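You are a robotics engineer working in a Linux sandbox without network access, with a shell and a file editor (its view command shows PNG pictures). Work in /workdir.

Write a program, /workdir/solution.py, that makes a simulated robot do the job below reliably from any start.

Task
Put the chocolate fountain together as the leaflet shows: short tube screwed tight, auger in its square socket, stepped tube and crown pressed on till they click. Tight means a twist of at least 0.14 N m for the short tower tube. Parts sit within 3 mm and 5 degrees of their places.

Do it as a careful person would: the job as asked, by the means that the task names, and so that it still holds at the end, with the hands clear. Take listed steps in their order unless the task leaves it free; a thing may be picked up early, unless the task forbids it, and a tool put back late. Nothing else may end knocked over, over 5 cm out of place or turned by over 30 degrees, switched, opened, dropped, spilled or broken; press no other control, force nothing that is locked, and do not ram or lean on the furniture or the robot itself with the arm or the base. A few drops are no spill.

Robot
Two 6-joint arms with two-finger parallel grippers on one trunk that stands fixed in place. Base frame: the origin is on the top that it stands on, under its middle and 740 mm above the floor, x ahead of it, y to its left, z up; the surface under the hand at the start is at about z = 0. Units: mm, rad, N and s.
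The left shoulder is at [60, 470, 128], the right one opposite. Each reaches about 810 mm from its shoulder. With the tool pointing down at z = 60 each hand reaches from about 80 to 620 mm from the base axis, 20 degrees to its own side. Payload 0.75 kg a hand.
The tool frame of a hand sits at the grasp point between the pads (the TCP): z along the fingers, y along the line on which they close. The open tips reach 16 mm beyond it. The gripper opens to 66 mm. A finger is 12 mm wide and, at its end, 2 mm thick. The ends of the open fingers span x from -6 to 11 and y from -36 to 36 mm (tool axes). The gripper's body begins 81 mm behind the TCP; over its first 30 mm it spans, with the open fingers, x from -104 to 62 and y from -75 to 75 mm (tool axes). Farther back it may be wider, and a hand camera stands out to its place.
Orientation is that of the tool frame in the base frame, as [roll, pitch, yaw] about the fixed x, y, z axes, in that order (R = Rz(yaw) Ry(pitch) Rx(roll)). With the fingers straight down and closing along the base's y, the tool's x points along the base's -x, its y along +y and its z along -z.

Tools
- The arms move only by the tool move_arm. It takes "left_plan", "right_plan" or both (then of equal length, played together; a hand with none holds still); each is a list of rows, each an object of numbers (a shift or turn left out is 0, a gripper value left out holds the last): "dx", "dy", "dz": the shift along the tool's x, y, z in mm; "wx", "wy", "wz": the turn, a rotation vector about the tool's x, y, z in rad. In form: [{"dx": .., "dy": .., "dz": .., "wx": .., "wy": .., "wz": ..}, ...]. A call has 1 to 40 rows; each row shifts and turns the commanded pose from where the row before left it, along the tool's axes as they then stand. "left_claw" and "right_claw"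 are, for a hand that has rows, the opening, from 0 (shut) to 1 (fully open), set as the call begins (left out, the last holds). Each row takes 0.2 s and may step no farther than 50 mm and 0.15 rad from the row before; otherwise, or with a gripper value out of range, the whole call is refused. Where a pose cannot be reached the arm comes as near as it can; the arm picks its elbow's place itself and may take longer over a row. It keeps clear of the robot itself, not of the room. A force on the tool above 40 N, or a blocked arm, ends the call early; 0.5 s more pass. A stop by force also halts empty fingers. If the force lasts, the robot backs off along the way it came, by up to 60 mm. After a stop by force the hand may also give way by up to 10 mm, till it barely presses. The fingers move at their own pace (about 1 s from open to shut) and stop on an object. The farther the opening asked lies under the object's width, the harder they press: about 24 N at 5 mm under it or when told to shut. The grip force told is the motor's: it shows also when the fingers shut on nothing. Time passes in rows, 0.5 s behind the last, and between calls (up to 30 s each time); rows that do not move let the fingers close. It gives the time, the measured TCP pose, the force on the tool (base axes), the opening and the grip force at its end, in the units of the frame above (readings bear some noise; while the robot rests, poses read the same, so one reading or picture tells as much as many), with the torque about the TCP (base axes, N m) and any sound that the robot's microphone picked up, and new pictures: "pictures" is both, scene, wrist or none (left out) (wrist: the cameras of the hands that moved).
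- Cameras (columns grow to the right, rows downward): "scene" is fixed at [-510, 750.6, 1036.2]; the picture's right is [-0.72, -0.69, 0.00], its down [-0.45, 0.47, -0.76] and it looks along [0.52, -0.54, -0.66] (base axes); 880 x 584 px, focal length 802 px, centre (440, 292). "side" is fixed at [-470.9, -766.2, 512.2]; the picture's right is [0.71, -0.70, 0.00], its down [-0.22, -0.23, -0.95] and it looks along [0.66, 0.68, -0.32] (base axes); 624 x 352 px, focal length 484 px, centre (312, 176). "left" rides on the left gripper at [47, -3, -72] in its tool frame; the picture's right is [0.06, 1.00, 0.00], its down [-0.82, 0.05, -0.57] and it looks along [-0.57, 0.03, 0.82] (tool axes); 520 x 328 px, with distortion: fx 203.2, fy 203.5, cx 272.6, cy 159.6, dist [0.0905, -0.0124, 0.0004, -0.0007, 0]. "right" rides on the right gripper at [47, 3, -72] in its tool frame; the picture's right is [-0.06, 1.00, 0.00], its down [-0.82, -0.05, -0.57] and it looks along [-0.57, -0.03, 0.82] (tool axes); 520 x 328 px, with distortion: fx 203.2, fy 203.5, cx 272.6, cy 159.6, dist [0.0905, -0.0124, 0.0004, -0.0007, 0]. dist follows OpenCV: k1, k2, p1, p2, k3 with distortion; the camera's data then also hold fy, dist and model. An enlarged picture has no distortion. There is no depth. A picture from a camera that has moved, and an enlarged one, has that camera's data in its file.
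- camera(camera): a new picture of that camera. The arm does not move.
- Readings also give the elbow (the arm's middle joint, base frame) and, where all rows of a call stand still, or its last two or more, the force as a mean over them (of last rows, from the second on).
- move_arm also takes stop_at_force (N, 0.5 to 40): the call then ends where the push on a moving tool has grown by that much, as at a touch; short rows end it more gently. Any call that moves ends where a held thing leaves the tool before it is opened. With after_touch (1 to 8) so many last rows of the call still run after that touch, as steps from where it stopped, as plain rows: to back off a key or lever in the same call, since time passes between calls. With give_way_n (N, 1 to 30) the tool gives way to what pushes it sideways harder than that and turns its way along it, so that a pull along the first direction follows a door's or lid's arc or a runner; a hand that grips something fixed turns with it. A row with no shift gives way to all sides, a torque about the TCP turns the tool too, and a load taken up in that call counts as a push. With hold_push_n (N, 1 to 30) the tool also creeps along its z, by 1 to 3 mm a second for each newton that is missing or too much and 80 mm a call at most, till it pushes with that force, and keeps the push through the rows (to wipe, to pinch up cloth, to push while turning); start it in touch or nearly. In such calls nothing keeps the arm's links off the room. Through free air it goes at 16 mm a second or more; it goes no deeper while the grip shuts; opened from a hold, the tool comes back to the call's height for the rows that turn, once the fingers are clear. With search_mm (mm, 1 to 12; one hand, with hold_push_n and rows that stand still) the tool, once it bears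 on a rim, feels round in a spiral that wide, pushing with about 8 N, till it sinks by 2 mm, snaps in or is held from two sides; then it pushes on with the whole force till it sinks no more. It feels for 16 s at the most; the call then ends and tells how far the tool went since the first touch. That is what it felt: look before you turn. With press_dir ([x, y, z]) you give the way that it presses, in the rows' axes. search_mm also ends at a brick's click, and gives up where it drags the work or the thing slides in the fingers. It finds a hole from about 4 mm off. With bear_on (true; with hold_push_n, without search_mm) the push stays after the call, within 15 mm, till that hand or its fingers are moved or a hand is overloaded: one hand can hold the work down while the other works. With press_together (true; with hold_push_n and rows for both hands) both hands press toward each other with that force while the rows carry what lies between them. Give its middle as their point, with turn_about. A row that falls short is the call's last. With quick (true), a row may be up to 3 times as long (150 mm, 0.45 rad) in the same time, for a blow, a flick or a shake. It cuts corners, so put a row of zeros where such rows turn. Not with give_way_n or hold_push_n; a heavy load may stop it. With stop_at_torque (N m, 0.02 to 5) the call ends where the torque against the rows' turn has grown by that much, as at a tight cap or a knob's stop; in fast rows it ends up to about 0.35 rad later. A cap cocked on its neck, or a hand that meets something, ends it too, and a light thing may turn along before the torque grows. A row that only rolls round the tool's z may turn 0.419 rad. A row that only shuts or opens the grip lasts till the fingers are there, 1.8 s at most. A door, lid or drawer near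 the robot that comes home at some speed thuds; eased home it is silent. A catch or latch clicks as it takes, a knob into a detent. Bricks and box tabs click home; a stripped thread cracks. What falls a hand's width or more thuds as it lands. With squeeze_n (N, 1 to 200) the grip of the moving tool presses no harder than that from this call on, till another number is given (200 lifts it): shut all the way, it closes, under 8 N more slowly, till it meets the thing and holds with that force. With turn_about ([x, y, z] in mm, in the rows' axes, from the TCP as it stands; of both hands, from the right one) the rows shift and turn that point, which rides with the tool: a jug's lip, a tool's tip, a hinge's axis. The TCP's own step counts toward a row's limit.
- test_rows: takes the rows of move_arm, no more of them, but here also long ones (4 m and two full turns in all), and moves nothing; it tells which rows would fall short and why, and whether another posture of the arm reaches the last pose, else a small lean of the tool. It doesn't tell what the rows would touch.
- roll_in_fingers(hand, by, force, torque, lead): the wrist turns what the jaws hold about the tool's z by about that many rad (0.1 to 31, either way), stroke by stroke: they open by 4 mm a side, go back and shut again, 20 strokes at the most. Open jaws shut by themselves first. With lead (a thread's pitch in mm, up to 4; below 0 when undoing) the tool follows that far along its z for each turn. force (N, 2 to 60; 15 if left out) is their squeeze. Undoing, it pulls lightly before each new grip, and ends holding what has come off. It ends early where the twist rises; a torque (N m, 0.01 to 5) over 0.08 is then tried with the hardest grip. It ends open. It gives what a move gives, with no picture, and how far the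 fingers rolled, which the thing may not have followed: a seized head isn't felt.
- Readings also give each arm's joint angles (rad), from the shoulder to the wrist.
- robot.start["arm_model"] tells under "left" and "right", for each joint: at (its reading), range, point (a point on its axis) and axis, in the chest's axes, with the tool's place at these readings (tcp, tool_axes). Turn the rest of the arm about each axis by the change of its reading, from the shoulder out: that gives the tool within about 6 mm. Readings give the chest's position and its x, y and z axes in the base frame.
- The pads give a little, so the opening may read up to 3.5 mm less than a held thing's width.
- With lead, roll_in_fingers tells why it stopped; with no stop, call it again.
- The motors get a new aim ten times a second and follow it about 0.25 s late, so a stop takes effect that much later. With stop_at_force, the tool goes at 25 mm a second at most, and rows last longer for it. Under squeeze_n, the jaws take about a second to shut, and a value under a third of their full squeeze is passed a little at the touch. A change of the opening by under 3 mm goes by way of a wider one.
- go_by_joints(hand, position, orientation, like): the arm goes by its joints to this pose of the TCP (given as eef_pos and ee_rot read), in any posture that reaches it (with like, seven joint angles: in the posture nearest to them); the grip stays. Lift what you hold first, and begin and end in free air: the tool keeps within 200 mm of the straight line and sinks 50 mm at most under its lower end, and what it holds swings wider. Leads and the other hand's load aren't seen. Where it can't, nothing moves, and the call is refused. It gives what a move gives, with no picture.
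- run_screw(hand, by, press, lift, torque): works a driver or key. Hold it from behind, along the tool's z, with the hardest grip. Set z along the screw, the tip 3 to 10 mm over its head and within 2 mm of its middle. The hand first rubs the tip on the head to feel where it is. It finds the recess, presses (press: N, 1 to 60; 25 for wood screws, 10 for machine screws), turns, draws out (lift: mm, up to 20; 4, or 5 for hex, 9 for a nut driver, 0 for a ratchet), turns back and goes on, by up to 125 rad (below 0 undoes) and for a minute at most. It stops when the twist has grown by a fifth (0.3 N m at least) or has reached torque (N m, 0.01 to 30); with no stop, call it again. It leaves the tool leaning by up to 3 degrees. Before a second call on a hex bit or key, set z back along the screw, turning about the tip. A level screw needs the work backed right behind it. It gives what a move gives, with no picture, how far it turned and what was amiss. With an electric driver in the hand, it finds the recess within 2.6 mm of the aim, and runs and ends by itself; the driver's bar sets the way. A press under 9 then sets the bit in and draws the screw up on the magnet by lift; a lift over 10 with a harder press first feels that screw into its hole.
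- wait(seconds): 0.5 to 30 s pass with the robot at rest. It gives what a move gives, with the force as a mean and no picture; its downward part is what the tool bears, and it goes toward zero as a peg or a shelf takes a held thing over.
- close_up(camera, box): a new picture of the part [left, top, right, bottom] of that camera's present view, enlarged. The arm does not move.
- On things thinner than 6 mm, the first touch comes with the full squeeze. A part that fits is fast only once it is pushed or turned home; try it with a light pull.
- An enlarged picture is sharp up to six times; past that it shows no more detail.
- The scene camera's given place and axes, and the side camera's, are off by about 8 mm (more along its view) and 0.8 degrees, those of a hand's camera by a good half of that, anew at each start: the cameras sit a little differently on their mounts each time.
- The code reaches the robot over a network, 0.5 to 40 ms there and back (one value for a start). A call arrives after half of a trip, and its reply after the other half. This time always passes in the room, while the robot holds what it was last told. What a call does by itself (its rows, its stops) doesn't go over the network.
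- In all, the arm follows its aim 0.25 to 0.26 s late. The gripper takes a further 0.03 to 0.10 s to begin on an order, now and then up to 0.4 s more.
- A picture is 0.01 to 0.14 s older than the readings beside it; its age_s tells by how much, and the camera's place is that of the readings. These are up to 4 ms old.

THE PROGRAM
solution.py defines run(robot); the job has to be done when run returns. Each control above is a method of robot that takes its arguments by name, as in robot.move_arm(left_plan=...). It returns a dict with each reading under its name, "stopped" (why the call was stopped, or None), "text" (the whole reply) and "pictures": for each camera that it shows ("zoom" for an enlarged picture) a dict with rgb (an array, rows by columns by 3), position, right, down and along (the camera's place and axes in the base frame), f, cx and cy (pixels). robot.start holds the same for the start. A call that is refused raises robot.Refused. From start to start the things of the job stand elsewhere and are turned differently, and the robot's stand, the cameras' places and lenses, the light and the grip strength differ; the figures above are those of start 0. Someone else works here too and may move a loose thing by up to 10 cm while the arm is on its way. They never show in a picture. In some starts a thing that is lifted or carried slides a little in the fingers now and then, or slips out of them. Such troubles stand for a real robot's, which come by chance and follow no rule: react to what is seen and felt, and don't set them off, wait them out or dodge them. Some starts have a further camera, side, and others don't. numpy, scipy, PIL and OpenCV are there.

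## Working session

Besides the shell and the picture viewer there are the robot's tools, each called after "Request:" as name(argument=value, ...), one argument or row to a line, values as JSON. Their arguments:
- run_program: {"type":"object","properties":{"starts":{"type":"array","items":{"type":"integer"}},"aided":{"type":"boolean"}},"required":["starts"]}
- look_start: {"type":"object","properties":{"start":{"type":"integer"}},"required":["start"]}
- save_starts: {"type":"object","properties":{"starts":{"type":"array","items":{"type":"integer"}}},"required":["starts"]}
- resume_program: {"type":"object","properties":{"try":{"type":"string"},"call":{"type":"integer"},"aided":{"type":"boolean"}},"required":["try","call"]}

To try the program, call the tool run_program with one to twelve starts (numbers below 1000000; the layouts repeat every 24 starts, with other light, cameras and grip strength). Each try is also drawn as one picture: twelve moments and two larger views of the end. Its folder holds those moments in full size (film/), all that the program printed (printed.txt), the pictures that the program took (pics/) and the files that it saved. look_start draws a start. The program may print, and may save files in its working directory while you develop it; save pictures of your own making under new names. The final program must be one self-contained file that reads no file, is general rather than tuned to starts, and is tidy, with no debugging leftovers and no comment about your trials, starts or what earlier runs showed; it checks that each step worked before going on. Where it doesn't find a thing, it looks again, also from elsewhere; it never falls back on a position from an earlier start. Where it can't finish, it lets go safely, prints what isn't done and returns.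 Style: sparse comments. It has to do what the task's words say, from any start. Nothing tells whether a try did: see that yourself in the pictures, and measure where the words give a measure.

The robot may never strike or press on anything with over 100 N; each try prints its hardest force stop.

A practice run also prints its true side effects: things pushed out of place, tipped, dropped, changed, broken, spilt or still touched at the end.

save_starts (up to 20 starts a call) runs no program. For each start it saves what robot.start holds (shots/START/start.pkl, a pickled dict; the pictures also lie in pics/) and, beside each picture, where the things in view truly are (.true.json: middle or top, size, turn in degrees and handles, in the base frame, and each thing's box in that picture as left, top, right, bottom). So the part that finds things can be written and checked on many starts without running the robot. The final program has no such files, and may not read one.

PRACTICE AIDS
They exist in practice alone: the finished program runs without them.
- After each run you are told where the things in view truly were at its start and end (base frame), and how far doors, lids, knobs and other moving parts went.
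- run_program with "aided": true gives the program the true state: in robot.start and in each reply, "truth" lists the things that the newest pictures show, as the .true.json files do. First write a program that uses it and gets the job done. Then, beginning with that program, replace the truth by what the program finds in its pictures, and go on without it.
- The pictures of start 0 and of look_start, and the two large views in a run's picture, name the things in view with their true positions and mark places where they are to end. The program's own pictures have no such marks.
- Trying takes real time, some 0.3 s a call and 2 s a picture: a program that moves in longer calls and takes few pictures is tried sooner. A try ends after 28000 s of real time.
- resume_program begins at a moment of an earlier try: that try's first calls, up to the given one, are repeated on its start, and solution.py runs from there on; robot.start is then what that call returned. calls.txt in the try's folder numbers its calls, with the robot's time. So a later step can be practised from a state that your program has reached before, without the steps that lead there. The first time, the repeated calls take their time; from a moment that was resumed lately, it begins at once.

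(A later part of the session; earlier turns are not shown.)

View /workdir/runs/033_start43/film.png

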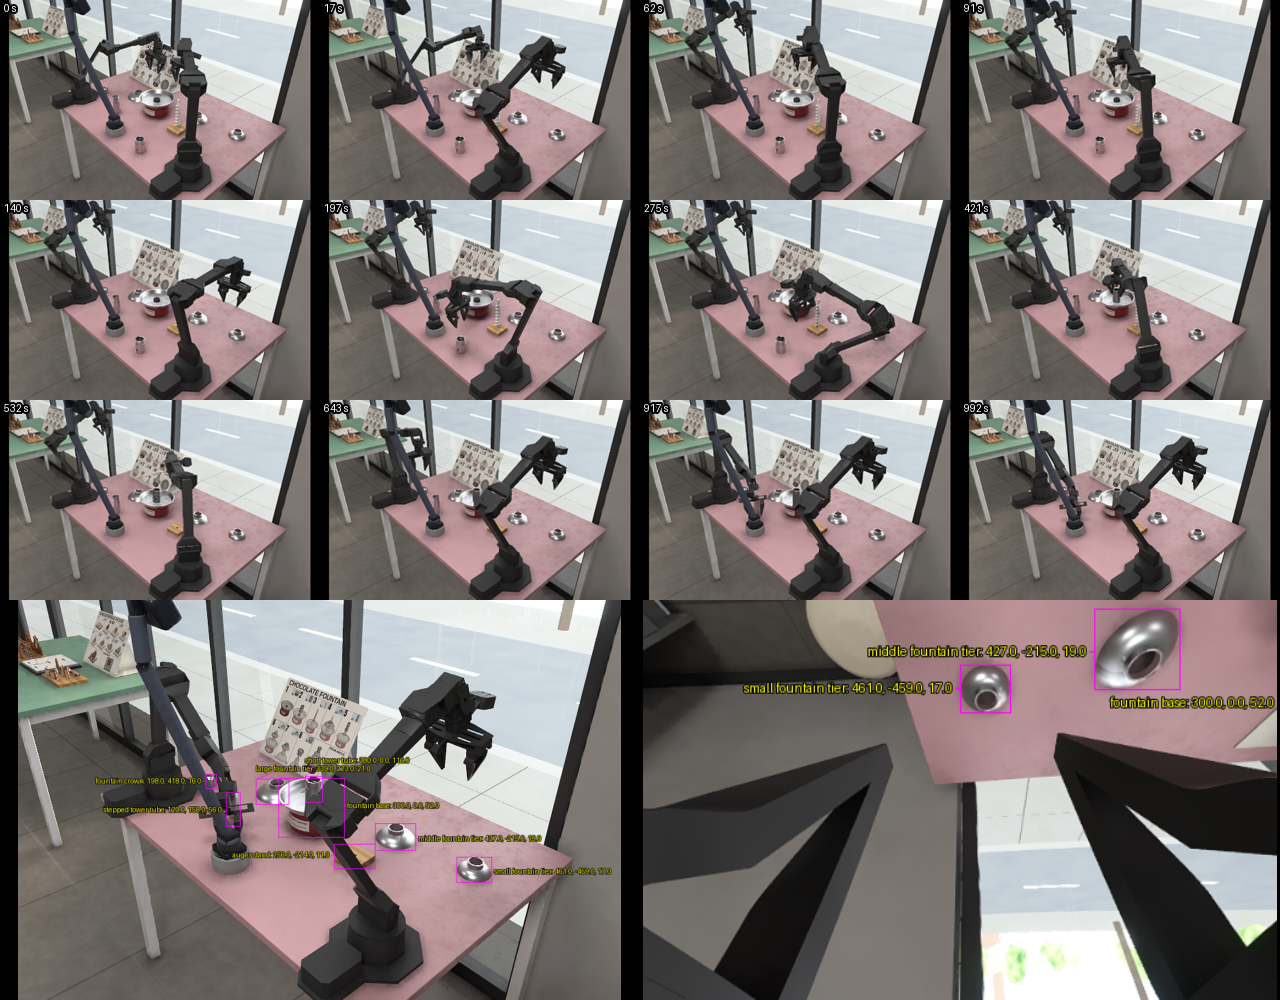

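```bash
cd /workdir/dev; cat h_scout.py; grep -n -i "auger\|PITCH\|screwed" c_shapes.py a_geom.py g_find.py d_model.py b_vision.py
```

```text
class Scout:
    """Calibrates the arms on the fountain's base, and finds the parts."""
    # The camera's place for each calibrating look: back from the base, aside, height; and the hand's spin.
    STANCES = [(230, 0, 420, 0), (60, 90, 380, -1.3), (220, 120, 400, -2.6), (300, -40, 350, -0.3),
               (90, -100, 400, 1.4), (200, -130, 390, 2.6), (130, 0, 350, 0)]
    LOOSE = ['large tier', 'middle tier', 'small tier', 'stand', 'crown', 'short tube', 'stepped tube']

    def __init__(self, cell):
        self.cell, self.model, self.parts = cell, cell.model, cell.parts

    def start(self):
        cell = self.cell
        for arm in sorted(cell.arms.values(), key=lambda arm: -arm.pose()[0][2]):
            cell.follow(arm, arm.sweep(arm.q, arm.q + [0, -0.25, 0, 0, 0, 0]))
            cell.park(arm)
        self.find_base()
        views = [View(cell, camera) for camera in cell.fixed]
        for arm in cell.arms.values():
            views += self.calibrate(arm) + self.sweep(arm)
        survey = Survey(self.model, views)
        cell.fixtures += filter(None, [survey.leaflet()])
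        for name in self.LOOSE:
            for p, R in survey.candidates(name, self.taken(name))[:1]:
                self.suppose(name, p, R)
        for name in self.LOOSE:
            if not (name in self.parts and self.confirm(name) or self.find(name, survey)):
                raise Trouble(f'the {name} is not to be found')

    def suppose(self, name, p, R, mm=5.):
        self.cell.place(name, p, R, [mm, mm, .2, .002, .002, .2 if name == 'base' else .1])
        if name == 'stand':
            self.cell.place('auger', p + 5 * UP, R, [mm, mm, 1, .02, .02, .1])

    def taken(self, name):
        bodies = [b for other, b in self.parts.items() if other not in (name, 'auger') and not b.hand and not b.parent]
        return [(self.cell.frame(b).p, b.shape.radius + 10) for b in bodies]

    def find_base(self):
        def hand_views():
            for arm in self.cell.arms.values():
                for x, y in ((300, 0), (350, 250), (150, 150)):
                    if self.cell.vantage(arm, np.array([x, y * np.sign(arm.chain.shoulder[1]), 100]), [(230, 320)]):
                        yield View(self.cell, arm.hand, ())
                self.cell.park(arm)

        for view in chain((View(self.cell, camera, ()) for camera in self.cell.fixed), hand_views()):
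            for p, R in Survey(self.model, [view]).candidates('base', [])[:3]:
                self.suppose('base', p, self.cell.frame(self.parts['base']).R if 'base' in self.parts else R, 25)
                if self.cell.look(view.camera, self.parts['base']):
                    return self.cell.clear()
        raise Trouble('the base is not to be seen')

    def calibrate(self, arm):
        cell, base, views, seen = self.cell, self.parts['base'], [], 0
        for back, side, z, spin in self.STANCES:
            foot = cell.frame(base).p
            az = arm.chain.bearing(foot)
            eye = foot - back * heading(az) + side * heading(az + np.pi / 2) + z * UP
            q = cell.aim(arm, eye, foot + 100 * UP, spin)
            path = q is not None and cell.route(arm, q)
            if path:
                cell.follow(arm, path)
                seen += cell.look(arm.hand, base)
                views.append(View(cell, arm.hand))
        if seen < 4:
            raise Trouble(f'the {arm.hand} camera does not make out the base')
        cell.look(arm.hand, base, SOCKET, np.arange(4) * np.pi / 8)
        return views

    def sweep(self, arm):
        """Wide pictures of the arm's side of the table."""
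        views, side = [], np.sign(arm.chain.shoulder[1])
        for x, y in ((70, 60), (480, 130), (470, 400), (260, 330), (170, 560)):
            if self.cell.vantage(arm, np.array([x, side * y, 0]), [(150, 400), (90, 400)]):
                views.append(View(self.cell, arm.hand))
        self.cell.park(arm)
        return views

    def watchers(self, target, stances, without=()):
        """Takes one hand after the other to look at the target, and yields it there."""
        for arm in sorted(self.cell.arms.values(), key=lambda arm: norm(target - arm.chain.shoulder)):
            self.cell.park(self.cell.other(arm))
            for sides in (0, .4, -.4, .8, -.8), (1.3, -1.3, 1.8, -1.8, 2.4, -2.4):
                if self.cell.vantage(arm, target, stances, sides, without=without):
                    yield arm

    def confirm(self, name):
        """Looks closely whether the part is where it is thought to be."""
        body = self.parts[name]
        bodies = [body] + [self.parts['auger']] * (name == 'stand')
        target = self.cell.frame(body).at(max(b.shape.height for b in bodies) / 2)
        for arm in islice(self.watchers(target, [(170, 330 - target[2]), (110, 340 - target[2])], bodies), 2):
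            if self.cell.look(arm.hand, body):
                if name != 'stand':
                    return True
                f = self.cell.frame(body)
                auger = self.cell.place('auger', f.at(5), f.R, [1.5, 1.5, 1, .04, .04, .02])
                if self.cell.look(arm.hand, auger, yaws=np.arange(4) * np.pi / 2):
                    return True
        return False

    def overview(self):
        views = [View(self.cell, camera) for camera in self.cell.fixed]
        for arm in self.cell.arms.values():
            self.cell.park(self.cell.other(arm))
            views += self.sweep(arm)
        return Survey(self.model, views)

    def find(self, name, survey=None):
        """Searches a standing part: round where it was last, then all over the table."""
        def surveys():
            if survey:
                yield survey
            elif old:
                views = [View(self.cell, camera) for camera in self.cell.fixed]
                near = self.watchers(self.cell.frame(old).p * [1, 1, 0], [(150, 360), (90, 380)], [old])
                yield Survey(self.model, views + [View(self.cell, arm.hand) for arm in islice(near, 2)])
            yield self.overview()

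        old = self.parts.get(name)
        for found in surveys():
            for p, R in found.candidates(name, self.taken(name))[:3]:
                self.suppose(name, p, R)
                if self.confirm(name):
                    return True
        self.parts.pop(name, None)
        return False

    def inspect(self, name, target, rise, reach):
        """Looks from several sides for the part, however it lies, with its middle round the target."""
        cell, shape = self.cell, TUMBLED[name]
        self.parts.pop(name, None)
        radius = reach + norm(shape.skin - UP * shape.height / 2).max()
        stances = [(170, 330), (120, 330), (80, 300)] if reach > 50 else [(170, 280), (120, 300), (80, 300)]
        around = [body for body in self.parts.values() if target[2] > 80]
        shots = [Shot(cell, arm, target, radius) for arm in islice(self.watchers(target, stances, around), 3)]
        fits = recognise(shots, shape, rise, reach, cell.solids()[len(cell.fixtures):])
        if fits:
            p, R = Shot.pose(*fits[0])
            body = cell.place(name, p, R, [8, 8, 8, .1, .1, .1], shape=shape if R[2, 2] < 0.8 else None)
            for shot, fit in fits:
                self.model.add(shot.camera, body, shot.stops, fit, shape.round)
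        return bool(fits)

    def seek(self, name, near):
        """Searches a part that has fallen: in the basin, and wherever the table shows something unknown."""
        def places():
            if norm((near - basin)[:2]) < 180:
                yield basin, 55
            for p in *self.overview().strays(self.cell.solids(), near)[:7], near * [1, 1, 0]:
                yield p + 35 * UP, 22
            yield basin, 55

        self.parts.pop(name, None)
        basin = self.cell.frame(self.parts['base']).at(145)
        for target, rise in places():
            log('SEEK', name, target, truth(name))
            if self.inspect(name, target, rise, 65):
                if self.inspect(name, self.cell.frame(self.parts[name]).at(SHAPES[name].height / 2), 5, 24):
                    return True
        return False
c_shapes.py:137:    """The auger's screw: seven turns, of which the ends run out into the shaft."""
c_shapes.py:160:    """The auger with only the edges of its top and its square foot."""
c_shapes.py:166:def screwed(p, R, angle):
c_shapes.py:167:    """The auger's pose when it is turned along its own thread, which leaves its flights looking the same."""
c_shapes.py:202:    'auger': Group(Turned([(0, 16), (5.75, 16), (5.75, 190.2), (4.6, 191.7), (0, 191.7)], rings=(3,), sides=(1,)),
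c_shapes.py:210:    'auger': SHAPES['auger'],
c_shapes.py:212:SOCKET, AUGER_ENDS = Socket(), Ends(*SHAPES['auger'].members)
a_geom.py:84:def attitude(az, pitch, roll=0.):
a_geom.py:85:    """Tool axes, leaning by pitch from straight down toward the heading az."""
a_geom.py:86:    return turn(UP * az) @ turn([0, -pitch, 0]) @ DOWN @ turn(UP * roll)
g_find.py:77:        """How well the auger's ends match the picture at this pose in camera axes."""
g_find.py:78:        uv, n, _ = trace(self.pic, AUGER_ENDS, p, R, self.screens, 1)
g_find.py:106:                    key=lambda a: sum(shot.ends(*screwed(fit.t, fit.R, a)) for shot, fit in best))
g_find.py:107:        log('ENDS', np.degrees(angle), [[round(shot.ends(*screwed(fit.t, fit.R, a))) for shot, fit in best] for a in (0, angle)], truth('auger'))
g_find.py:109:            fit.t, fit.R = screwed(fit.t, fit.R, angle)
```

```bash
cd /workdir/dev; cat b_vision.py; cat dbg.py x16.py off.py build.sh final.sh
```

```text
# ---------------------------------------------------------------- pictures and edge fitting

class Picture:
    def __init__(self, data):
        self.rgb = data['rgb']
        self.f = np.array([data['f'], data.get('fy', data['f'])])
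        self.c = np.array([data['cx'], data['cy']]) - 0.5
        self.dist = None if data.get('dist') is None else list(data['dist'])
        self.h, self.w = self.rgb.shape[:2]
        self.smooth = cv2.GaussianBlur(self.rgb.astype(np.float32), (0, 0), 0.6)

    def pixel(self, P):
        z = np.maximum(P[..., 2], 1.)
        x, y = P[..., 0] / z, P[..., 1] / z
        if self.dist is not None:
            k1, k2, p1, p2, k3 = self.dist
            r2 = np.minimum(x * x + y * y, 4)
            k = 1 + r2 * (k1 + r2 * (k2 + r2 * k3))
            x, y = x * k + 2 * p1 * x * y + p2 * (r2 + 2 * x * x), y * k + p1 * (r2 + 2 * y * y) + 2 * p2 * x * y
        return np.stack([x, y], -1) * self.f + self.c

    def rays(self, uv):
        K = np.array([[self.f[0], 0, self.c[0]], [0, self.f[1], self.c[1]], [0, 0, 1]])
        xy = cv2.undistortPoints(uv[:, None], K, np.array(self.dist or [0] * 5, float))[:, 0]
        return unit(np.c_[xy, np.ones(len(xy))])

    def shows(self, uv):
        return (uv[..., 0] > 3) & (uv[..., 0] < self.w - 4) & (uv[..., 1] > 3) & (uv[..., 1] < self.h - 4)

    def crossings(self, uv, n, reach, most):
        """Offsets and strengths of the edges that cross the normals n at uv."""
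        off = np.arange(-reach - 1, reach + 1.01, 0.5)
        along, line = np.stack([-n[:, 1], n[:, 0]], 1), 0
        for a in (-1.5, 0, 1.5):
            at = ((uv + a * along)[:, None] + n[:, None] * off[None, :, None]).astype(np.float32)
            line = line + cv2.remap(self.smooth, at[..., 0], at[..., 1], cv2.INTER_CUBIC,
                                    borderMode=cv2.BORDER_REPLICATE) / 3
        g = np.sqrt(((line[:, 2:] - line[:, :-2]) ** 2).mean(2))
        lo, m, hi = g[:, :-2], g[:, 1:-1], g[:, 2:]
        w = np.where((m > lo) & (m >= hi), m * m / (m * m + 16) * (0.6 + 0.4 * m / (m + 20)), 0)
        off = off[2:-2] + 0.5 * np.clip(0.5 * (lo - hi) / np.minimum(lo - 2 * m + hi, -1e-6), -.5, .5)
        best = np.argsort(-w, 1)[:, :most]
        return np.take_along_axis(off, best, 1), np.take_along_axis(w, best, 1)


def edge_field(rgb, blur):
    """Edge direction as a doubled angle, with a strength that saturates."""
    im = cv2.GaussianBlur(rgb.astype(np.float32), (0, 0), blur)
    gx, gy = cv2.Sobel(im, -1, 1, 0) / 8, cv2.Sobel(im, -1, 0, 1) / 8
    xx, yy, xy = (gx * gx).sum(2), (gy * gy).sum(2), (gx * gy).sum(2)
    m = np.sqrt(xx + yy)
    w = 1 / (m + 12 / blur) / (m + 1e-3)
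    return (xx - yy) * w, 2 * xy * w


def trace(pic, shape, t, R, screens, gap):
    """The shape's visible edges at the pose (t, R) in camera axes: pixels, normals and the normals' Jacobian."""
    depth = max((t + R[:, 2] * shape.height / 2)[2], 50.)
    P, T = shape.edges(-R.T @ t, gap * depth / pic.f[0])
    Q = P @ R.T
    seen = pic.shows(pic.pixel(Q + t)) & ((Q + t)[:, 2] > 10)
    for other, t2, R2 in screens:
        if seen.any():
            seen[seen] = ~other.hides((Q[seen] + t - t2) @ R2, -R2.T @ t2)
    Q, T = Q[seen], T[seen] @ R.T
    uv = pic.pixel(Q + t)
    D = np.stack([(pic.pixel(Q + t + 0.01 * e) - uv) / 0.01 for e in EYE], 2)
    d = unit((D * T[:, None]).sum(2))
    n = np.stack([d[:, 1], -d[:, 0]], 1)
    G = (D * n[..., None]).sum(1)
    return uv, n, np.c_[G, np.cross(Q, G)]


def best_shifts(pic, uv, n, reach):
    corner = np.floor(uv.min(0)).astype(int)
    at, score = np.round(uv - corner).astype(int), 0
    for field, value in zip(edge_field(pic.rgb, 2.), (n[:, 0] ** 2 - n[:, 1] ** 2, 2 * n[:, 0] * n[:, 1])):
        stencil = np.zeros(at.max(0)[::-1] + 1, np.float32)
        np.add.at(stencil, (at[:, 1], at[:, 0]), value / len(uv))
        window = np.pad(field, reach + 1)[corner[1] + 1:, corner[0] + 1:]
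        window = window[:stencil.shape[0] + 2 * reach, :stencil.shape[1] + 2 * reach]
        score = score + cv2.matchTemplate(window, stencil, cv2.TM_CCORR)
    i, j = np.nonzero((score == maximum_filter(score, 9)) & (score >= score.max() - 0.3 * abs(score.max())))
    return [np.array([j[k], i[k]]) - reach for k in np.argsort(-score[i, j])[:3]]


def anneal(J, off, w, starts, stiffness, mean, widths):
    """From many starts at once, the pose step that lays the most model edges on picture edges."""
    X, J, off, w = (a.astype(np.float32) for a in (starts, J, off, w))
    JJ = (J[:, :, None] * J[:, None]).reshape(len(J), -1)
    for k, width in enumerate(widths):
        e = off - (X @ J.T)[..., None]
        p = w * np.exp(-0.5 * (e / width) ** 2)
        pull, hold = (p * p * e).sum(2) / ((p * p).sum(2) + 1e-12), 0.5 * p.max(2)
        score = hold.sum(1) - 0.5 * (((X - mean) @ stiffness) * (X - mean)).sum(1)
        H = (hold @ JJ).reshape(-1, 6, 6) / width ** 2 + stiffness
        g = (hold * pull) @ J / width ** 2 + (mean - X) @ stiffness
        X = (X + np.linalg.solve(H, g[..., None])[..., 0]).astype(np.float32)
        if k % 4 == 3 and len(X) > 8:
            keep = np.argsort(-score)[:len(X) // 2]
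            X, score = X[keep], score[keep]
    return X[score.argmax()].astype(float), score.max()


class Fit:
    def __init__(self, t, R, score, uv, J, support):
        self.t, self.R, self.score, self.uv, self.support = t, R, score, uv, support
        self.quality = support.mean()
        self.info = J.T @ (J * support[:, None])


def fit_shape(pic, shape, t0, R0, cov, screens=()):
    """The pose in camera axes at which the shape best matches the picture, near (t0, R0) with covariance cov."""
    uv, n, J = trace(pic, shape, t0, R0, screens, 4)
    if len(uv) < 20:
        return None
    stiffness, guesses, best = np.linalg.inv(cov), [(np.zeros(6), cov)], None
    doubt = np.sqrt(((J @ cov) * J).sum(1).max())
    if doubt > 3:
        slide = np.linalg.pinv(n, rcond=1e-2) @ J
        gain = cov @ slide.T @ np.linalg.inv(slide @ cov @ slide.T + 2 * np.eye(2))
        guesses = [(gain @ d, cov - gain @ slide @ cov) for d in best_shifts(pic, uv, n, int(min(3 * doubt, 150)))]
    rounds = ((7, 96, np.repeat([2.5, 1.6, 1.1, .8], 4)), (5, 48, np.repeat([1.2, .9, .7], 4)),
              (4, 1, np.repeat([.7, .6], 3)))
    for x, C in guesses:
        for k, (gap, tries, widths) in enumerate(rounds):
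            uv, n, J = trace(pic, shape, t0 + x[:3], turn(x[3:]) @ R0, screens, gap)
            if len(uv) < 12:
                break
            reach = (int(np.clip(2.5 * np.sqrt(abs((J @ C) * J).sum(1).max()), 5, 20)), 7, 3)[k]
            off, w = pic.crossings(uv, n, reach, gap)
            if k:
                C = np.linalg.inv(stiffness + J.T @ J / len(J) / 2)
            starts = RNG.multivariate_normal(np.zeros(6), C, tries, method='eigh', check_valid='ignore')
            starts[0] = 0
            step, score = anneal(J, off, w, starts, stiffness, -x, widths)
            x = x + step
        else:
            if best is None or score > best.score:
                support = (w * np.exp(-0.5 * ((off - (J @ step)[:, None]) / 0.6) ** 2)).max(1)
                best = Fit(t0 + x[:3], turn(x[3:]) @ R0, score, uv + n * (J @ step)[:, None], J, support)
    return best


def refit(pic, shape, t, R, screens, side, deep):
    """Fits the shape near a pose whose middle is unsure by so much across the view and along it."""
    middle = R[:, 2] * shape.height / 2
    cov, lever = spread(side, 0.07), np.eye(6)
    cov[:3, :3] += np.outer(*[deep * unit(t + middle)] * 2)
    lever[:3, 3:] = skew(middle)
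    return fit_shape(pic, shape, t, R, lever @ cov @ lever.T, screens)


def outlines(shape, depth, gap):
    """The shape at all its turns on a camera's axis: its axes, and its edges' places and doubled normals as complex
    numbers."""
    for tilt in np.arange(3, 180, 6) * DEG:
        for roll in np.arange(1 if shape.round else 3) * 120 * DEG:
            R = turn([tilt, 0, 0]) @ turn(UP * roll)
            t = depth * UP - R[:, 2] * shape.height / 2
            P, T = shape.edges(-R.T @ t, gap)
            P, T = P @ R.T + t, T @ R.T
            at = (P[:, 0] + 1j * P[:, 1]) / P[:, 2]
            normal = -np.exp(2j * np.angle(T[:, 0] + 1j * T[:, 1] - at * T[:, 2]))
            for spin in np.linspace(0, 2 * np.pi, int(60 * np.sin(tilt)) + 3, endpoint=False):
                yield turn(UP * spin) @ R, at * np.exp(1j * spin), normal * np.exp(2j * spin)


def rough_poses(pic, shape, ray, depths, reach, count=30, mm=2.):
    """The poses in camera axes, at any turn and within reach of the ray, whose edges match the picture best."""
    axes, middle, f = turn(swing(UP, unit(ray))), UP * shape.height / 2, np.mean(depths) / mm
    size, reach = int(1.2 * norm(shape.skin - middle).max() * f / min(depths)) + 2, int(reach / mm)
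    span = np.arange(-2 * (size + reach), 2 * (size + reach) + 2) / 2 - 0.25
    uv = pic.pixel(np.stack(np.meshgrid(span, span, f), -1)[:, :, 0] @ axes.T)
    level = cv2.remap(pic.smooth, np.float32(uv), None, cv2.INTER_LINEAR, borderMode=cv2.BORDER_REPLICATE)
    tint = np.log(level + 20) - np.log(level + 20).mean(2, keepdims=True)
    field = np.dstack(edge_field(400 * tint, 1.2)) + 0.5 * np.dstack(edge_field(level, 1.2))
    field *= pic.shows(uv)[..., None]
    field = cv2.resize(cv2.GaussianBlur(field, (0, 0), 0.9), None, fx=.5, fy=.5, interpolation=cv2.INTER_AREA)
    windows, found, poses = sliding_window_view(field.view(np.complex64)[..., 0], (2 * reach + 1,) * 2), [], []
    for depth in depths:
        for R, at, normal in outlines(shape, depth, 2 * mm):
            rows, columns = (np.round(a * f).astype(int) + size for a in (at.imag, at.real))
            match = (np.complex64(normal.conj()) @ windows[rows, columns].reshape(len(at), -1)).real / len(at) ** 0.6
            y, x = divmod(match.argmax(), 2 * reach + 1)
            found.append((match.max(), np.array([x - reach, y - reach, f]), depth, R))
    for _, ray, depth, R in sorted(found, key=lambda pose: -pose[0])[:1500]:
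        view = axes @ turn(swing(UP, unit(ray)))
        c, R = depth * view[:, 2], view @ R
        if len(poses) < count and all(norm((c - c2) * [1, 1, .2]) > 10 or R[:, 2] @ R2[:, 2] < .97 for c2, R2 in poses):
            poses.append((c, R))
    return [(c - R @ middle, R) for c, R in poses]


# ---- development only
STILL = [{'dx': 0.}]
import pickle, time, os, io, traceback
np.set_printoptions(precision=2, suppress=True, linewidth=200)
LOGF = open('log.txt', 'w', buffering=1)
def log(*a): print(*a, file=LOGF)
TRUE = {'base': 'fountain base', 'large tier': 'large fountain tier', 'middle tier': 'middle fountain tier', 'small tier': 'small fountain tier', 'crown': 'fountain crown', 'short tube': 'short tower tube', 'stepped tube': 'stepped tower tube', 'stand': 'auger stand', 'auger': 'fountain auger'}
SHOTS, RECORD, LAST, NCALL = [], [], {}, [0]
class Spy:
    def __init__(s, robot): s._r = robot; s.start = robot.start; s.Refused = robot.Refused
    def __getattr__(s, name):
        def f(**k):
            NCALL[0] += 1; r = getattr(s._r, name)(**k)
            if r.get('truth') is not None: LAST['truth'] = {t['name']: t for t in r['truth']}
            extra = [l for l in r['text'].split('\n') if not l.startswith(('time_s', 'left_', 'right_', 'chest')) and 'joints allow' not in l]
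            if name not in ('camera', 'close_up') and (extra or set(k) - {'left_plan', 'right_plan'}): log('    >', NCALL[0], name, {a: b for a, b in k.items() if 'plan' not in a}, ' | '.join(extra)[:500], 'w', r.get('left_grip_width'), r.get('right_grip_width'))
            LAST['reply'] = r
            if 'heard' in r['text']: log('   HEARD', repr(r.get('heard')))
            return r
        return f
_fit_shape = fit_shape
def fit_shape(pic, shape, t0, R0, cov, screens=()):
    t = time.process_time()
    fit = _fit_shape(pic, shape, t0, R0, cov, screens)
    SHOTS.append(dict(pic=pic, t0=t0, R0=R0, cov=cov, fit=fit, dt=time.process_time() - t, screens=screens, shape=shape))
    return fit
def overlay(pic, fit, scale=1.3):
    im = cv2.resize(pic.rgb[:, :, ::-1], None, fx=scale, fy=scale, interpolation=cv2.INTER_CUBIC)
    if fit is not None:
        for (u, v), q in zip(fit.uv, fit.support):
            cv2.circle(im, (int(round(((u + .5) * scale - .5) * 16)), int(round(((v + .5) * scale - .5) * 16))), 14, (0, 255, 0) if q > .2 else (255, 0, 255), -1, cv2.LINE_AA, 4)
    return im
_look = Cell.look
def look(self, camera, body, *a, **k):
    SHOTS.clear()
    name = ([m for m, s in [*SHAPES.items(), *TUMBLED.items()] if s is body.shape] + ['?'])[0]
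    ok = _look(self, camera, body, *a, **k)
    if SHOTS:
        s = max(SHOTS, key=lambda s: s['fit'].quality if s['fit'] else 0); f = s['fit']; i = NCALL[0]
        os.makedirs('fits', exist_ok=True)
        cv2.imwrite(f'fits/{i:03d}_{camera}_{name.replace(" ", "")}.jpg', overlay(s['pic'], f), [1, 85])
        c = self.frame(self.model.cameras[camera]); b = self.frame(body); pic = s['pic']
        RECORD.append(dict(call=i, camera=camera, name=name, hand=body.hand, data=dict(f=pic.f[0], cx=pic.c[0] + .5, cy=pic.c[1] + .5), jpg=cv2.imencode('.jpg', pic.rgb, [1, 97])[1], t0=s['t0'], R0=s['R0'], cov=s['cov'], cam=(c.p, c.R), body=(b.p, b.R), ok=ok,
                           fit=f and (f.t, f.R, f.quality), arms={h: (a.q, a.width, a.pose()[:2]) for h, a in self.arms.items()},
                           screens=[(SOLID_NAMES.get(id(sh)), p, R) for sh, p, R in s['screens']]))
        msg = f'  look {i} {camera} {name}{"*" if body.hand else ""} d={norm(s["t0"]):.0f}'
        if f is not None:
            msg += f' q={f.quality:.2f} n={len(f.uv)} moved {f.t - s["t0"]} {np.degrees(norm(swing(f.R[:, 2], s["R0"][:, 2]))):.1f}deg'
        if len(SHOTS) > 1: msg += ' of ' + str([round(float(s['fit'].quality), 2) for s in SHOTS if s['fit']])
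        if ok:
            e, _ = self.model.misfit(self.model.sightings[-1]); msg += f' chi {e @ self.model.sightings[-1][-1] @ e:.0f}'
        else: msg += ' REJECTED'
        t = LAST.get('truth', {}).get(TRUE.get(name))
        if t: msg += f' | true {t["centre"]} tilt {t["tilt"]} off {(b.at(body.shape.height / 2) - t["centre"]).round(1)}'
        log(msg)
    else: log(f'  look {camera} {name}: not in view')
    return ok
Cell.look = look
SOLID_NAMES = {**{id(s): f'TUMBLED[{n!r}]' for n, s in TUMBLED.items()}, **{id(s): f'SHAPES[{n!r}]' for n, s in SHAPES.items()}}
for n in ('FINGERS[0]', 'FINGERS[1]', 'GRIPPER', 'FOREARM', 'UPPER_ARM', 'ARM_FOOT', 'MAST', 'MAST_FOOT'): SOLID_NAMES[id(eval(n))] = n
_drive = Arm.drive
def drive(self, path, **k):
    r = _drive(self, path, **k); p, R, _ = self.pose(); p1, R1, _ = self.pose(path[-1])
    log(f'  m{NCALL[0]} t={r["time_s"]:.0f} {self.hand} {len(path)} -> {p.round(1)} err {(p - p1).round(1)} rot {np.degrees(norm(rotvec(R @ R1.T))):.1f} F {r.get(self.hand + "_ft_force")} w {self.width} {r["stopped"] or ""}')
    return r
Arm.drive = drive
def snap(cell, camera, P=None, rad=None, tag=''):
    c = cell.frame(cell.model.cameras[camera]); lens = cell.lenses[camera]
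    if P is None: d = cell.robot.camera(camera=camera)['pictures'][camera]
    else:
        t = c.R.T @ (P - c.p); uv = lens.pixel(t); size = np.array([lens.w, lens.h]); half = np.maximum(lens.f[0] * rad / t[2], size / 12)
        try: d = cell.robot.close_up(camera=camera, box=np.r_[np.maximum(uv - half, 0), np.minimum(uv + half, size)].round().astype(int).tolist())['pictures']['zoom']
        except cell.robot.Refused as e: log('refused', tag, e); return
    os.makedirs('snaps', exist_ok=True); cv2.imwrite(f'snaps/{NCALL[0]:03d}_{tag}.png', d['rgb'][..., ::-1])
def save_record(cell):
    pickle.dump(dict(record=RECORD, x=cell.model.x, cams={n: cell.model.local(b) for n, b in cell.model.cameras.items()}, parts={n: (cell.frame(b).p, cell.frame(b).R) for n, b in cell.parts.items()}), open('record.pkl', 'wb'))
    for h in HANDS:
        x = cell.model.x[cell.model.errors[h]]; log(h, 'dq', np.degrees(x[:6]), 'dp', x[6:], 'cam', cell.model.local(cell.model.cameras[h])[0], np.degrees(cell.model.x[cell.model.cameras[h].index[3:]]))
    log('cpu', time.process_time(), 'unknowns', len(cell.model.x))
import base64, zlib
def _named():
    g = globals(); d = {n: v for n, v in g.items() if isinstance(v, type) and v.__module__ == Job.__module__}
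    d.update({n: eval(n) for n in SOLID_NAMES.values()}); d['SOCKET'] = SOCKET
    return d
def checkpoint(job, tag, *extra):
    ids = {id(v): n for n, v in _named().items()}; ids[id(job.cell.robot)] = 'ROBOT'
    class P(pickle.Pickler):
        def persistent_id(s, o): return 'IMG' if isinstance(o, np.ndarray) and o.ndim == 3 and o.size > 1e5 else ids.get(id(o))
    b = io.BytesIO(); job.model.factor = None; P(b, 4).dump((job, NCALL[0], extra))
    os.makedirs('ck', exist_ok=True); open(f'ck/{NCALL[0]:04d}_{tag.replace(" ", "")}.txt', 'w').write(base64.b64encode(zlib.compress(b.getvalue())).decode()); log('CHECKPOINT', NCALL[0], tag)
def restore(robot, text):
    names = _named(); names['ROBOT'] = robot; names['IMG'] = None
    class U(pickle.Unpickler):
        def persistent_load(s, n): return names[n]
    job, NCALL[0], extra = U(io.BytesIO(zlib.decompress(base64.b64decode(text)))).load()
    return (job, *extra)
def truth(*names): return ' '.join(f'{n}: {t["centre"]} turn {t.get("yaw")} tilt {t["tilt"]}' for n in names for t in [LAST.get('truth', {}).get(TRUE[n])] if t)


_mount = Job.mount
def mount(self, step):
    self.cell.arms['left'].call(STILL); checkpoint(self, 'before ' + step.name); _mount(self, step)
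Job.mount = mount
_recover = Job.recover
def recover(self, step, trouble):
    checkpoint(self, 'recover ' + step.name, STEPS.index(step), type(trouble).__name__, trouble.args); _recover(self, step, trouble)
Job.recover = recover
def run(robot):
    t0 = time.time(); job = Job(Spy(robot))
    try: job.run(); print('ALL DONE', job.cell.snaps)
    except Trouble as e: log(traceback.format_exc()); print('FAILED', repr(e)); job.give_up()
    except Exception as e: log(traceback.format_exc()); print('CRASH', repr(e))
    finally: save_record(job.cell); print('real', round(time.time() - t0), 'cpu', round(time.process_time()))
# offline: load a checkpoint against the built solution
import sys, types; sys.dont_write_bytecode=True; sys.path.insert(0,'/workdir')
from solution import *
import solution, glob
def load(run, n): return solution.restore(object(), open(glob.glob(f'/workdir/runs/{run}/ck/{n:04d}_*')[0]).read())
#!/bin/bash
cd /workdir/dev; cat a_geom.py b_vision.py c_shapes.py d_model.py e_arm.py f_cell.py g_find.py h_scout.py i_task.py "$@" > ../solution.py; python3 -c "import sys; sys.path.insert(0,'/workdir'); sys.dont_write_bytecode=True; import solution"
#!/bin/bash
cd /workdir/dev; cat [a-j]_*.py | grep -vE '^\s*log\(|^\s*print\(step.name, repr' > ../solution.py; python3 -B -c "import sys; sys.path.insert(0,'/workdir'); import solution"; awk 'length > 120 {print FILENAME": "FNR": "length}' ../solution.py; wc -l ../solution.py
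```

```bash
cd /workdir/dev; sed -n 40,118p g_find.py; sed -n 130,222p c_shapes.py
```

```text
class Shot:
    """A hand camera's close-up of a place, in which a shape is searched at any turn."""

    def __init__(self, cell, arm, target, radius):
        arm.fix()
        self.camera, self.stops, self.screens = arm.hand, cell.stops(), cell.screens(arm.hand)
        self.at, self.target, lens = cell.frame(cell.model.cameras[arm.hand]), target, cell.lenses[arm.hand]
        self.ray = (target - self.at.p) @ self.at.R
        self.pic = cell.zoom(arm.hand, lens.pixel(self.ray), lens.f * radius / self.ray[2])
        self.known = KDTree(np.vstack([trace(self.pic, *screen, self.screens, 3)[0] for screen in self.screens]))

    def merit(self, fit):
        """How much of the picture the fit explains that known things do not."""
        if fit is None or fit.quality < 0.3:
            return 0
        return (fit.support - 0.2) @ (self.known.query(fit.uv)[0] > 3 * self.pic.f[0] / self.ray[2])

    def search(self, shape, rise, reach, solids):
        """The best fits of the shape at rest, with its middle within that rise and reach of the target."""
        spare = rise / (self.at.p - self.target)[2]
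        depths = norm(self.ray) * np.geomspace(1 - spare, 1 + spare, int(spare / 0.035) + 2)
        poses, best = rough_poses(self.pic, shape, self.ray, depths, reach), []
        fits = [refit(self.pic, shape, t, R, self.screens, 2, 12) for t, R in poses]
        for fit in sorted(fits, key=self.merit, reverse=True):
            if self.merit(fit) > 20 and all(norm(fit.t - other.t) > 5 for other in best):
                best += [fit] * rests(shape, *self.pose(fit), solids)
        return best[:5]

    def pose(self, fit):
        return self.at.p + self.at.R @ fit.t, self.at.R @ fit.R

    def check(self, shape, p, R):
        return refit(self.pic, shape, (p - self.at.p) @ self.at.R, self.at.R.T @ R, self.screens, 4, 4)

    def ends(self, p, R):
        """How well the auger's ends match the picture at this pose in camera axes."""
        uv, n, _ = trace(self.pic, AUGER_ENDS, p, R, self.screens, 1)
        if not len(uv):
            return 0
        off, w = self.pic.crossings(uv, n, 3, 2)
        return ((w * np.exp(-0.5 * (off / 0.8) ** 2)).max(1) - 0.2).sum()


def rests(shape, p, R, solids):
    """Whether the shape at this pose lies on the table or on one of the solids, and cuts into none."""
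    gaps = [(p + shape.skin @ R.T)[:, 2].min()] + [gap_between([(shape, p, R)], [solid]) for solid in solids]
    return bool(abs(min(gaps)) < 10)


def recognise(shots, shape, rise, reach, solids):
    """The shots and their fits, best first, of the pose on which two or more agree best; none if there is none."""
    options = [[]]
    for shot in shots:
        for fit in shot.search(shape, rise, reach, solids):
            fits = [(other, fit if other is shot else other.check(shape, *shot.pose(fit))) for other in shots]
            log('   hyp', (shot.pose(fit)[0] + shot.pose(fit)[1][:, 2] * shape.height / 2).round(), round(np.degrees(np.arccos(shot.pose(fit)[1][2, 2]))), [f and (round(o.merit(f)), round(float(f.quality), 2)) for o, f in fits])
            fits = sorted((pair for pair in fits if Shot.merit(*pair) > 15), key=lambda pair: -Shot.merit(*pair))
            if len(fits) > 1:
                options.append(fits)
    best = max(options, key=lambda fits: sum(Shot.merit(*pair) for pair in fits))
    if sum(Shot.merit(*pair) for pair in best) < 48:
        return []
    if not shape.round:
        angle = max(np.arange(-180, 181) * 4 * DEG,
                    key=lambda a: sum(shot.ends(*screwed(fit.t, fit.R, a)) for shot, fit in best))
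        log('ENDS', np.degrees(angle), [[round(shot.ends(*screwed(fit.t, fit.R, a))) for shot, fit in best] for a in (0, angle)], truth('auger'))
        for _, fit in best:
            fit.t, fit.R = screwed(fit.t, fit.R, angle)
    return best


class Survey:
    """Wide pictures laid onto level planes, where the outlines of the parts are searched."""

    def __init__(self, model, views):
        self.views = [(view, model.frame(view.body, view.stops)) for view in views]
        self.worth, self.fields = sum(view.worth for view in views) + 0.5, {}
        return np.any([m.hides(P, eye) for m in self.members], 0)

    def distance(self, P):
        return np.min([m.distance(P) for m in self.members], 0)


class Flights(Turned):
    """The auger's screw: seven turns, of which the ends run out into the shaft."""
    round = False

    def __init__(self):
        super().__init__([(0, 22), (13, 22), (13, 163), (0, 163)])

    def curves(self, eye, gap):
        a = np.arange(2.5, 14 * np.pi - 2.5, gap / 13)
        for face in (-1, 1):
            yield (np.stack([13 * np.cos(a), 13 * np.sin(a), 22.5 + face + a * 10 / np.pi], 1),
                   unit(np.stack([-13 * np.sin(a), 13 * np.cos(a), 10 / np.pi + 0 * a], 1)))

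    def hides(self, P, eye):
        D = unit(eye - P)
        A, B = (D[:, :2] ** 2).sum(1) + 1e-9, (P[:, :2] * D[:, :2]).sum(1)
        half = np.sqrt(np.maximum(B * B - A * ((P[:, :2] ** 2).sum(1) - 169), 0))
        near, far = np.maximum((-B - half) / A, 0), np.clip((-B + half) / A, 0, norm(eye - P))
        Q = P[:, None] + np.linspace(near, far, 7).T[..., None] * D[:, None]
        lap = np.floor((Q[..., 2] - 22.5) / 20 - np.unwrap(np.arctan2(Q[..., 1], Q[..., 0])) / 2 / np.pi)
        return ((lap[:, 1:] != lap[:, :-1]) & (Q[:, 1:, 2] > 24) & (Q[:, 1:, 2] < 161)).any(1) & (far > near)


class Ends(Group):
    """The auger with only the edges of its top and its square foot."""

    def curves(self, eye, gap):
        return [ring(*self.members[0].section[3], gap), *self.members[-1].curves(eye, gap)]


def screwed(p, R, angle):
    """The auger's pose when it is turned along its own thread, which leaves its flights looking the same."""
    return p + R[:, 2] * angle * 10 / np.pi, R @ turn(UP * angle)


class Socket(Turned):
    """The boss of the base, with the square mouth in its top."""
    round = False

    def __init__(self):
        super().__init__([(0, 78), (19.5, 78), (19.5, 91.7), (17.9, 94), (0, 94)], rings=(3,))

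    def curves(self, eye, gap):
        c = box((-5.4, 5.4), (-5.4, 5.4), (94,))[[0, 1, 3, 2, 0]]
        return [*super().curves(eye, 2 * gap), *(line(a, b, gap / 2) for a, b in zip(c, c[1:]))]


def tier(rim, collar, neck):
    dome = [(collar + (rim - collar) * u, neck * (1 - u * u)) for u in (1, .75, .4, 0)]
    return Turned(dome + [(collar, neck + 14), (collar - 3, neck + 14), (collar - 3, neck - 1.2)]
                  + [(r - 1.5, max(z - 1.2, 0)) for r, z in dome[2::-1]], rings=(0, 3, 4, 5, 6))


SHAPES = {
    'base': Turned([(0, 0), (70, 5), (70, 72), (90, 80), (104, 104), (97.9, 104), (86, 82.7), (75, 78), (19.5, 78),
                    (19.5, 91.7), (17.9, 94), (0, 94)], rings=(4, 5, 6)),
    'large tier': tier(72, 26, 28),
    'middle tier': tier(58, 23.5, 24),
    'small tier': tier(45, 21, 20),
    'crown': Turned([(21, 0), (21, 16), (27, 22), (27, 32), (25, 32), (25, 22.7), (14.4, 15), (18, 14), (18, 0)],
                    rings=(0, 3, 4, 5, 6)),
    'short tube': Turned([(25, 0), (25, 55), (22.5, 55), (22.5, 74), (21.5, 75), (19.65, 75), (18.7, 74),
                          (18.7, 62.5), (15.3, 62.5), (15.3, 0)], rings=range(1, 9)),
    'stepped tube': Turned([(18, 0), (18, 12), (22.5, 12), (22.5, 36), (20, 36), (20, 74), (17.5, 74), (17.5, 111),
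                            (16.7, 112), (15.2, 112), (15.2, 0)], rings=(2, 3, 4, 5, 6, 8, 9)),
    'stand': Block(box((-40, 40), (-40, 40), (0, 21))),
    'auger': Group(Turned([(0, 16), (5.75, 16), (5.75, 190.2), (4.6, 191.7), (0, 191.7)], rings=(3,), sides=(1,)),
                   Flights(), Block(box((-5, 5), (-5, 5), (0, 16)))),
}
TUMBLED = {
    **{name: Tumbled(shape.section, shape.rings, range(4)) for name, shape in SHAPES.items() if 'tier' in name},
    'crown': Tumbled([*SHAPES['crown'].section[:8], (18, 1), (18.8, 0)], (0, 2, 3, 4, 5, 6, 9), (0, 1, 2)),
    'short tube': Tumbled(SHAPES['short tube'].section, (0, 1, 2, 3, 5, 8, 9), (0, 2)),
    'stepped tube': Tumbled(SHAPES['stepped tube'].section, (0, 2, 3, 4, 5, 6, 8, 9, 10), (0, 2, 4, 6)),
    'auger': SHAPES['auger'],
}
SOCKET, AUGER_ENDS = Socket(), Ends(*SHAPES['auger'].members)

# The robot's own bulk; the gripper and its shut fingers are in tool axes.
GRIPPER = Group(Block(box((-25, 25), (-60, 60), (-81, -112))), Block(box((-25, 25), (-35, 35), (-112, -200))),
                Block(box((25, 62), (-22, 22), (-76, -100))), Block(box((-104, -25), (-24, 24), (-81, -140))))
FINGERS = [Block(np.r_[box((-2.5, 8), (0, 2.5 * s), (16.3,)), box((-25, 31), (0, 24 * s), (-52,)),
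                       box((-18, 24), (0, 26 * s), (-81,))]) for s in (1, -1)]
UPPER_ARM, FOREARM = rod(30, 0, 306), rod(32, 0, 300)
ARM_FOOT = Turned([(0, 0), (115, 0), (115, 22), (75, 22), (75, 80), (50, 80), (50, 150), (0, 150)])
MAST_FOOT, MAST = rod(47, 0, 85), rod(30, 40, 800)
```

```bash
cd /workdir; grep -H "auger\*" runs/0[23]*/log.txt | awk '{ if (match($0, /off \[[^]]*\]/)) { s=substr($0,RSTART+5,RLENGTH-6); n=split(s,a," "); z=a[3]+0; if (z>3||z<-3) print $0 } }' | cut -c1-200 | awk -F: '{c[$1]++; if (c[$1]<=4) print}' | head -60; ls runs/033_start43/fits | grep auger | head -40
```

```text
runs/026_start2/log.txt:  look 278 right auger* d=230 q=0.51 n=458 moved [-0.37  0.52  0.37] 0.4deg chi 1 | true [301.0, -49.0, 252.0] tilt 0 off [-0.6  2.6  3.2]
runs/026_start2/log.txt:  look 286 right auger* d=247 q=0.55 n=417 moved [0.07 0.47 0.01] 0.1deg chi 0 | true [298.0, -51.0, 194.0] tilt 0 off [-0.8  3.2  3.1]
runs/026_start2/log.txt:  look 306 left auger* d=224 q=0.48 n=257 moved [ 1.14 -0.41 -4.8 ] 1.6deg chi 0 | true [299.0, -51.0, 187.0] tilt 1 off [-1.   2.8  3.1]
runs/026_start2/log.txt:  look 318 left auger* d=222 q=0.49 n=261 moved [-0.28 -0.94 -6.82] 2.4deg chi 0 | true [300.0, -50.0, 187.0] tilt 0 off [-1.2  2.2  3.4]
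runs/026_start9/log.txt:  look 357 right auger* d=200 q=0.52 n=268 moved [-0.67  0.03  0.51] 0.3deg chi 0 | true [306.0, -53.0, 252.0] tilt 1 off [-8.2  1.5  3.2]
runs/026_start9/log.txt:  look 360 right auger* d=200 q=0.54 n=267 moved [-0.04  0.02 -0.03] 0.0deg chi 0 | true [301.0, -50.0, 255.0] tilt 0 off [-8.6  1.7  3.3]
runs/026_start9/log.txt:  look 361 left auger* d=228 q=0.56 n=481 moved [2.05 0.26 1.21] 0.3deg chi 3 | true [301.0, -50.0, 255.0] tilt 0 off [-7.3  1.4  3.3]
runs/026_start9/log.txt:  look 366 right auger* d=200 q=0.50 n=266 moved [-0.04 -0.06 -0.12] 0.1deg chi 0 | true [300.0, -50.0, 196.0] tilt 0 off [-6.7  1.2  3.6]
runs/033_start43/log.txt:  look 243 right auger* d=238 q=0.44 n=266 moved [ 0.83  6.7  -1.1 ] 0.4deg chi 0 | true [257.0, -214.0, 133.0] tilt 0 off [ 3.2  5.3 20. ]
runs/033_start43/log.txt:  look 252 right auger* d=232 q=0.36 n=253 moved [ -8.41  -6.29 -20.55] 7.6deg chi 0 | true [300.0, -11.0, 238.0] tilt 11 off [ 4.9 10.5 18.7]
runs/033_start43/log.txt:  look 255 right auger* d=225 q=0.28 n=239 moved [  0.94  -4.1  -18.51] 5.8deg REJECTED | true [292.0, -11.0, 239.0] tilt 10 off [10.  17.4 17.1]
runs/033_start43/log.txt:  look 256 right auger* d=225 q=0.35 n=185 moved [  1.15  -2.93 -26.64] 8.8deg chi 0 | true [292.0, -11.0, 239.0] tilt 10 off [ 3.9  7.1 19.4]
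081_right_auger.jpg
233_right_auger.jpg
240_right_auger.jpg
243_right_auger.jpg
252_right_auger.jpg
255_right_auger.jpg
256_right_auger.jpg
257_left_auger.jpg
262_right_auger.jpg
263_right_auger.jpg
264_left_auger.jpg
265_left_auger.jpg
276_right_auger.jpg
278_left_auger.jpg
284_left_auger.jpg
288_left_auger.jpg
291_left_auger.jpg
293_right_auger.jpg
297_right_auger.jpg
306_right_auger.jpg
345_left_auger.jpg
352_left_auger.jpg
361_right_auger.jpg
400_left_auger.jpg
406_left_auger.jpg
409_left_auger.jpg
412_left_auger.jpg
```

```bash
cd /workdir; cat dev/mont.py | head -30; cd runs/033_start43/fits; python3 - <<'E'
import cv2, numpy as np
ims=[cv2.imread(f) for f in ['240_right_auger.jpg','243_right_auger.jpg','257_left_auger.jpg','278_left_auger.jpg','293_right_auger.jpg','297_right_auger.jpg']]
H=430
ims=[cv2.resize(i,(int(i.shape[1]*H/i.shape[0]),H)) for i in ims]
rows=[np.hstack(ims[:3]),np.hstack(ims[3:])]
W=max(r.shape[1] for r in rows)
cv2.imwrite('/tmp/m.png',np.vstack([np.pad(r,((0,0),(0,W-r.shape[1]),(0,0))) for r in rows]))
E
```

```text
import sys, cv2, numpy as np
def mont(ims, out, cols=3, w=440, h=None, labels=None):
    h=h or int(w*ims[0].shape[0]/ims[0].shape[1])
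    T=[]
    for i,im in enumerate(ims):
        s=min(w/im.shape[1],h/im.shape[0]); t=np.zeros((h,w,3),np.uint8)
        r=cv2.resize(im,None,fx=s,fy=s,interpolation=cv2.INTER_AREA if s<1 else cv2.INTER_CUBIC)[:h,:w]; t[:r.shape[0],:r.shape[1]]=r
        if labels: cv2.putText(t,str(labels[i]),(3,14),0,0.45,(0,255,255),1)
        T.append(t)
    while len(T)%cols: T.append(np.zeros_like(T[0]))
    cv2.imwrite(out,np.vstack([np.hstack(T[i:i+cols]) for i in range(0,len(T),cols)]))
if __name__=='__main__':
    out,cols,w=sys.argv[1],int(sys.argv[2]),int(sys.argv[3])
    mont([cv2.imread(f) for f in sys.argv[4:]],out,cols,w,labels=[f.split('/')[-1][:-4] for f in sys.argv[4:]])
```

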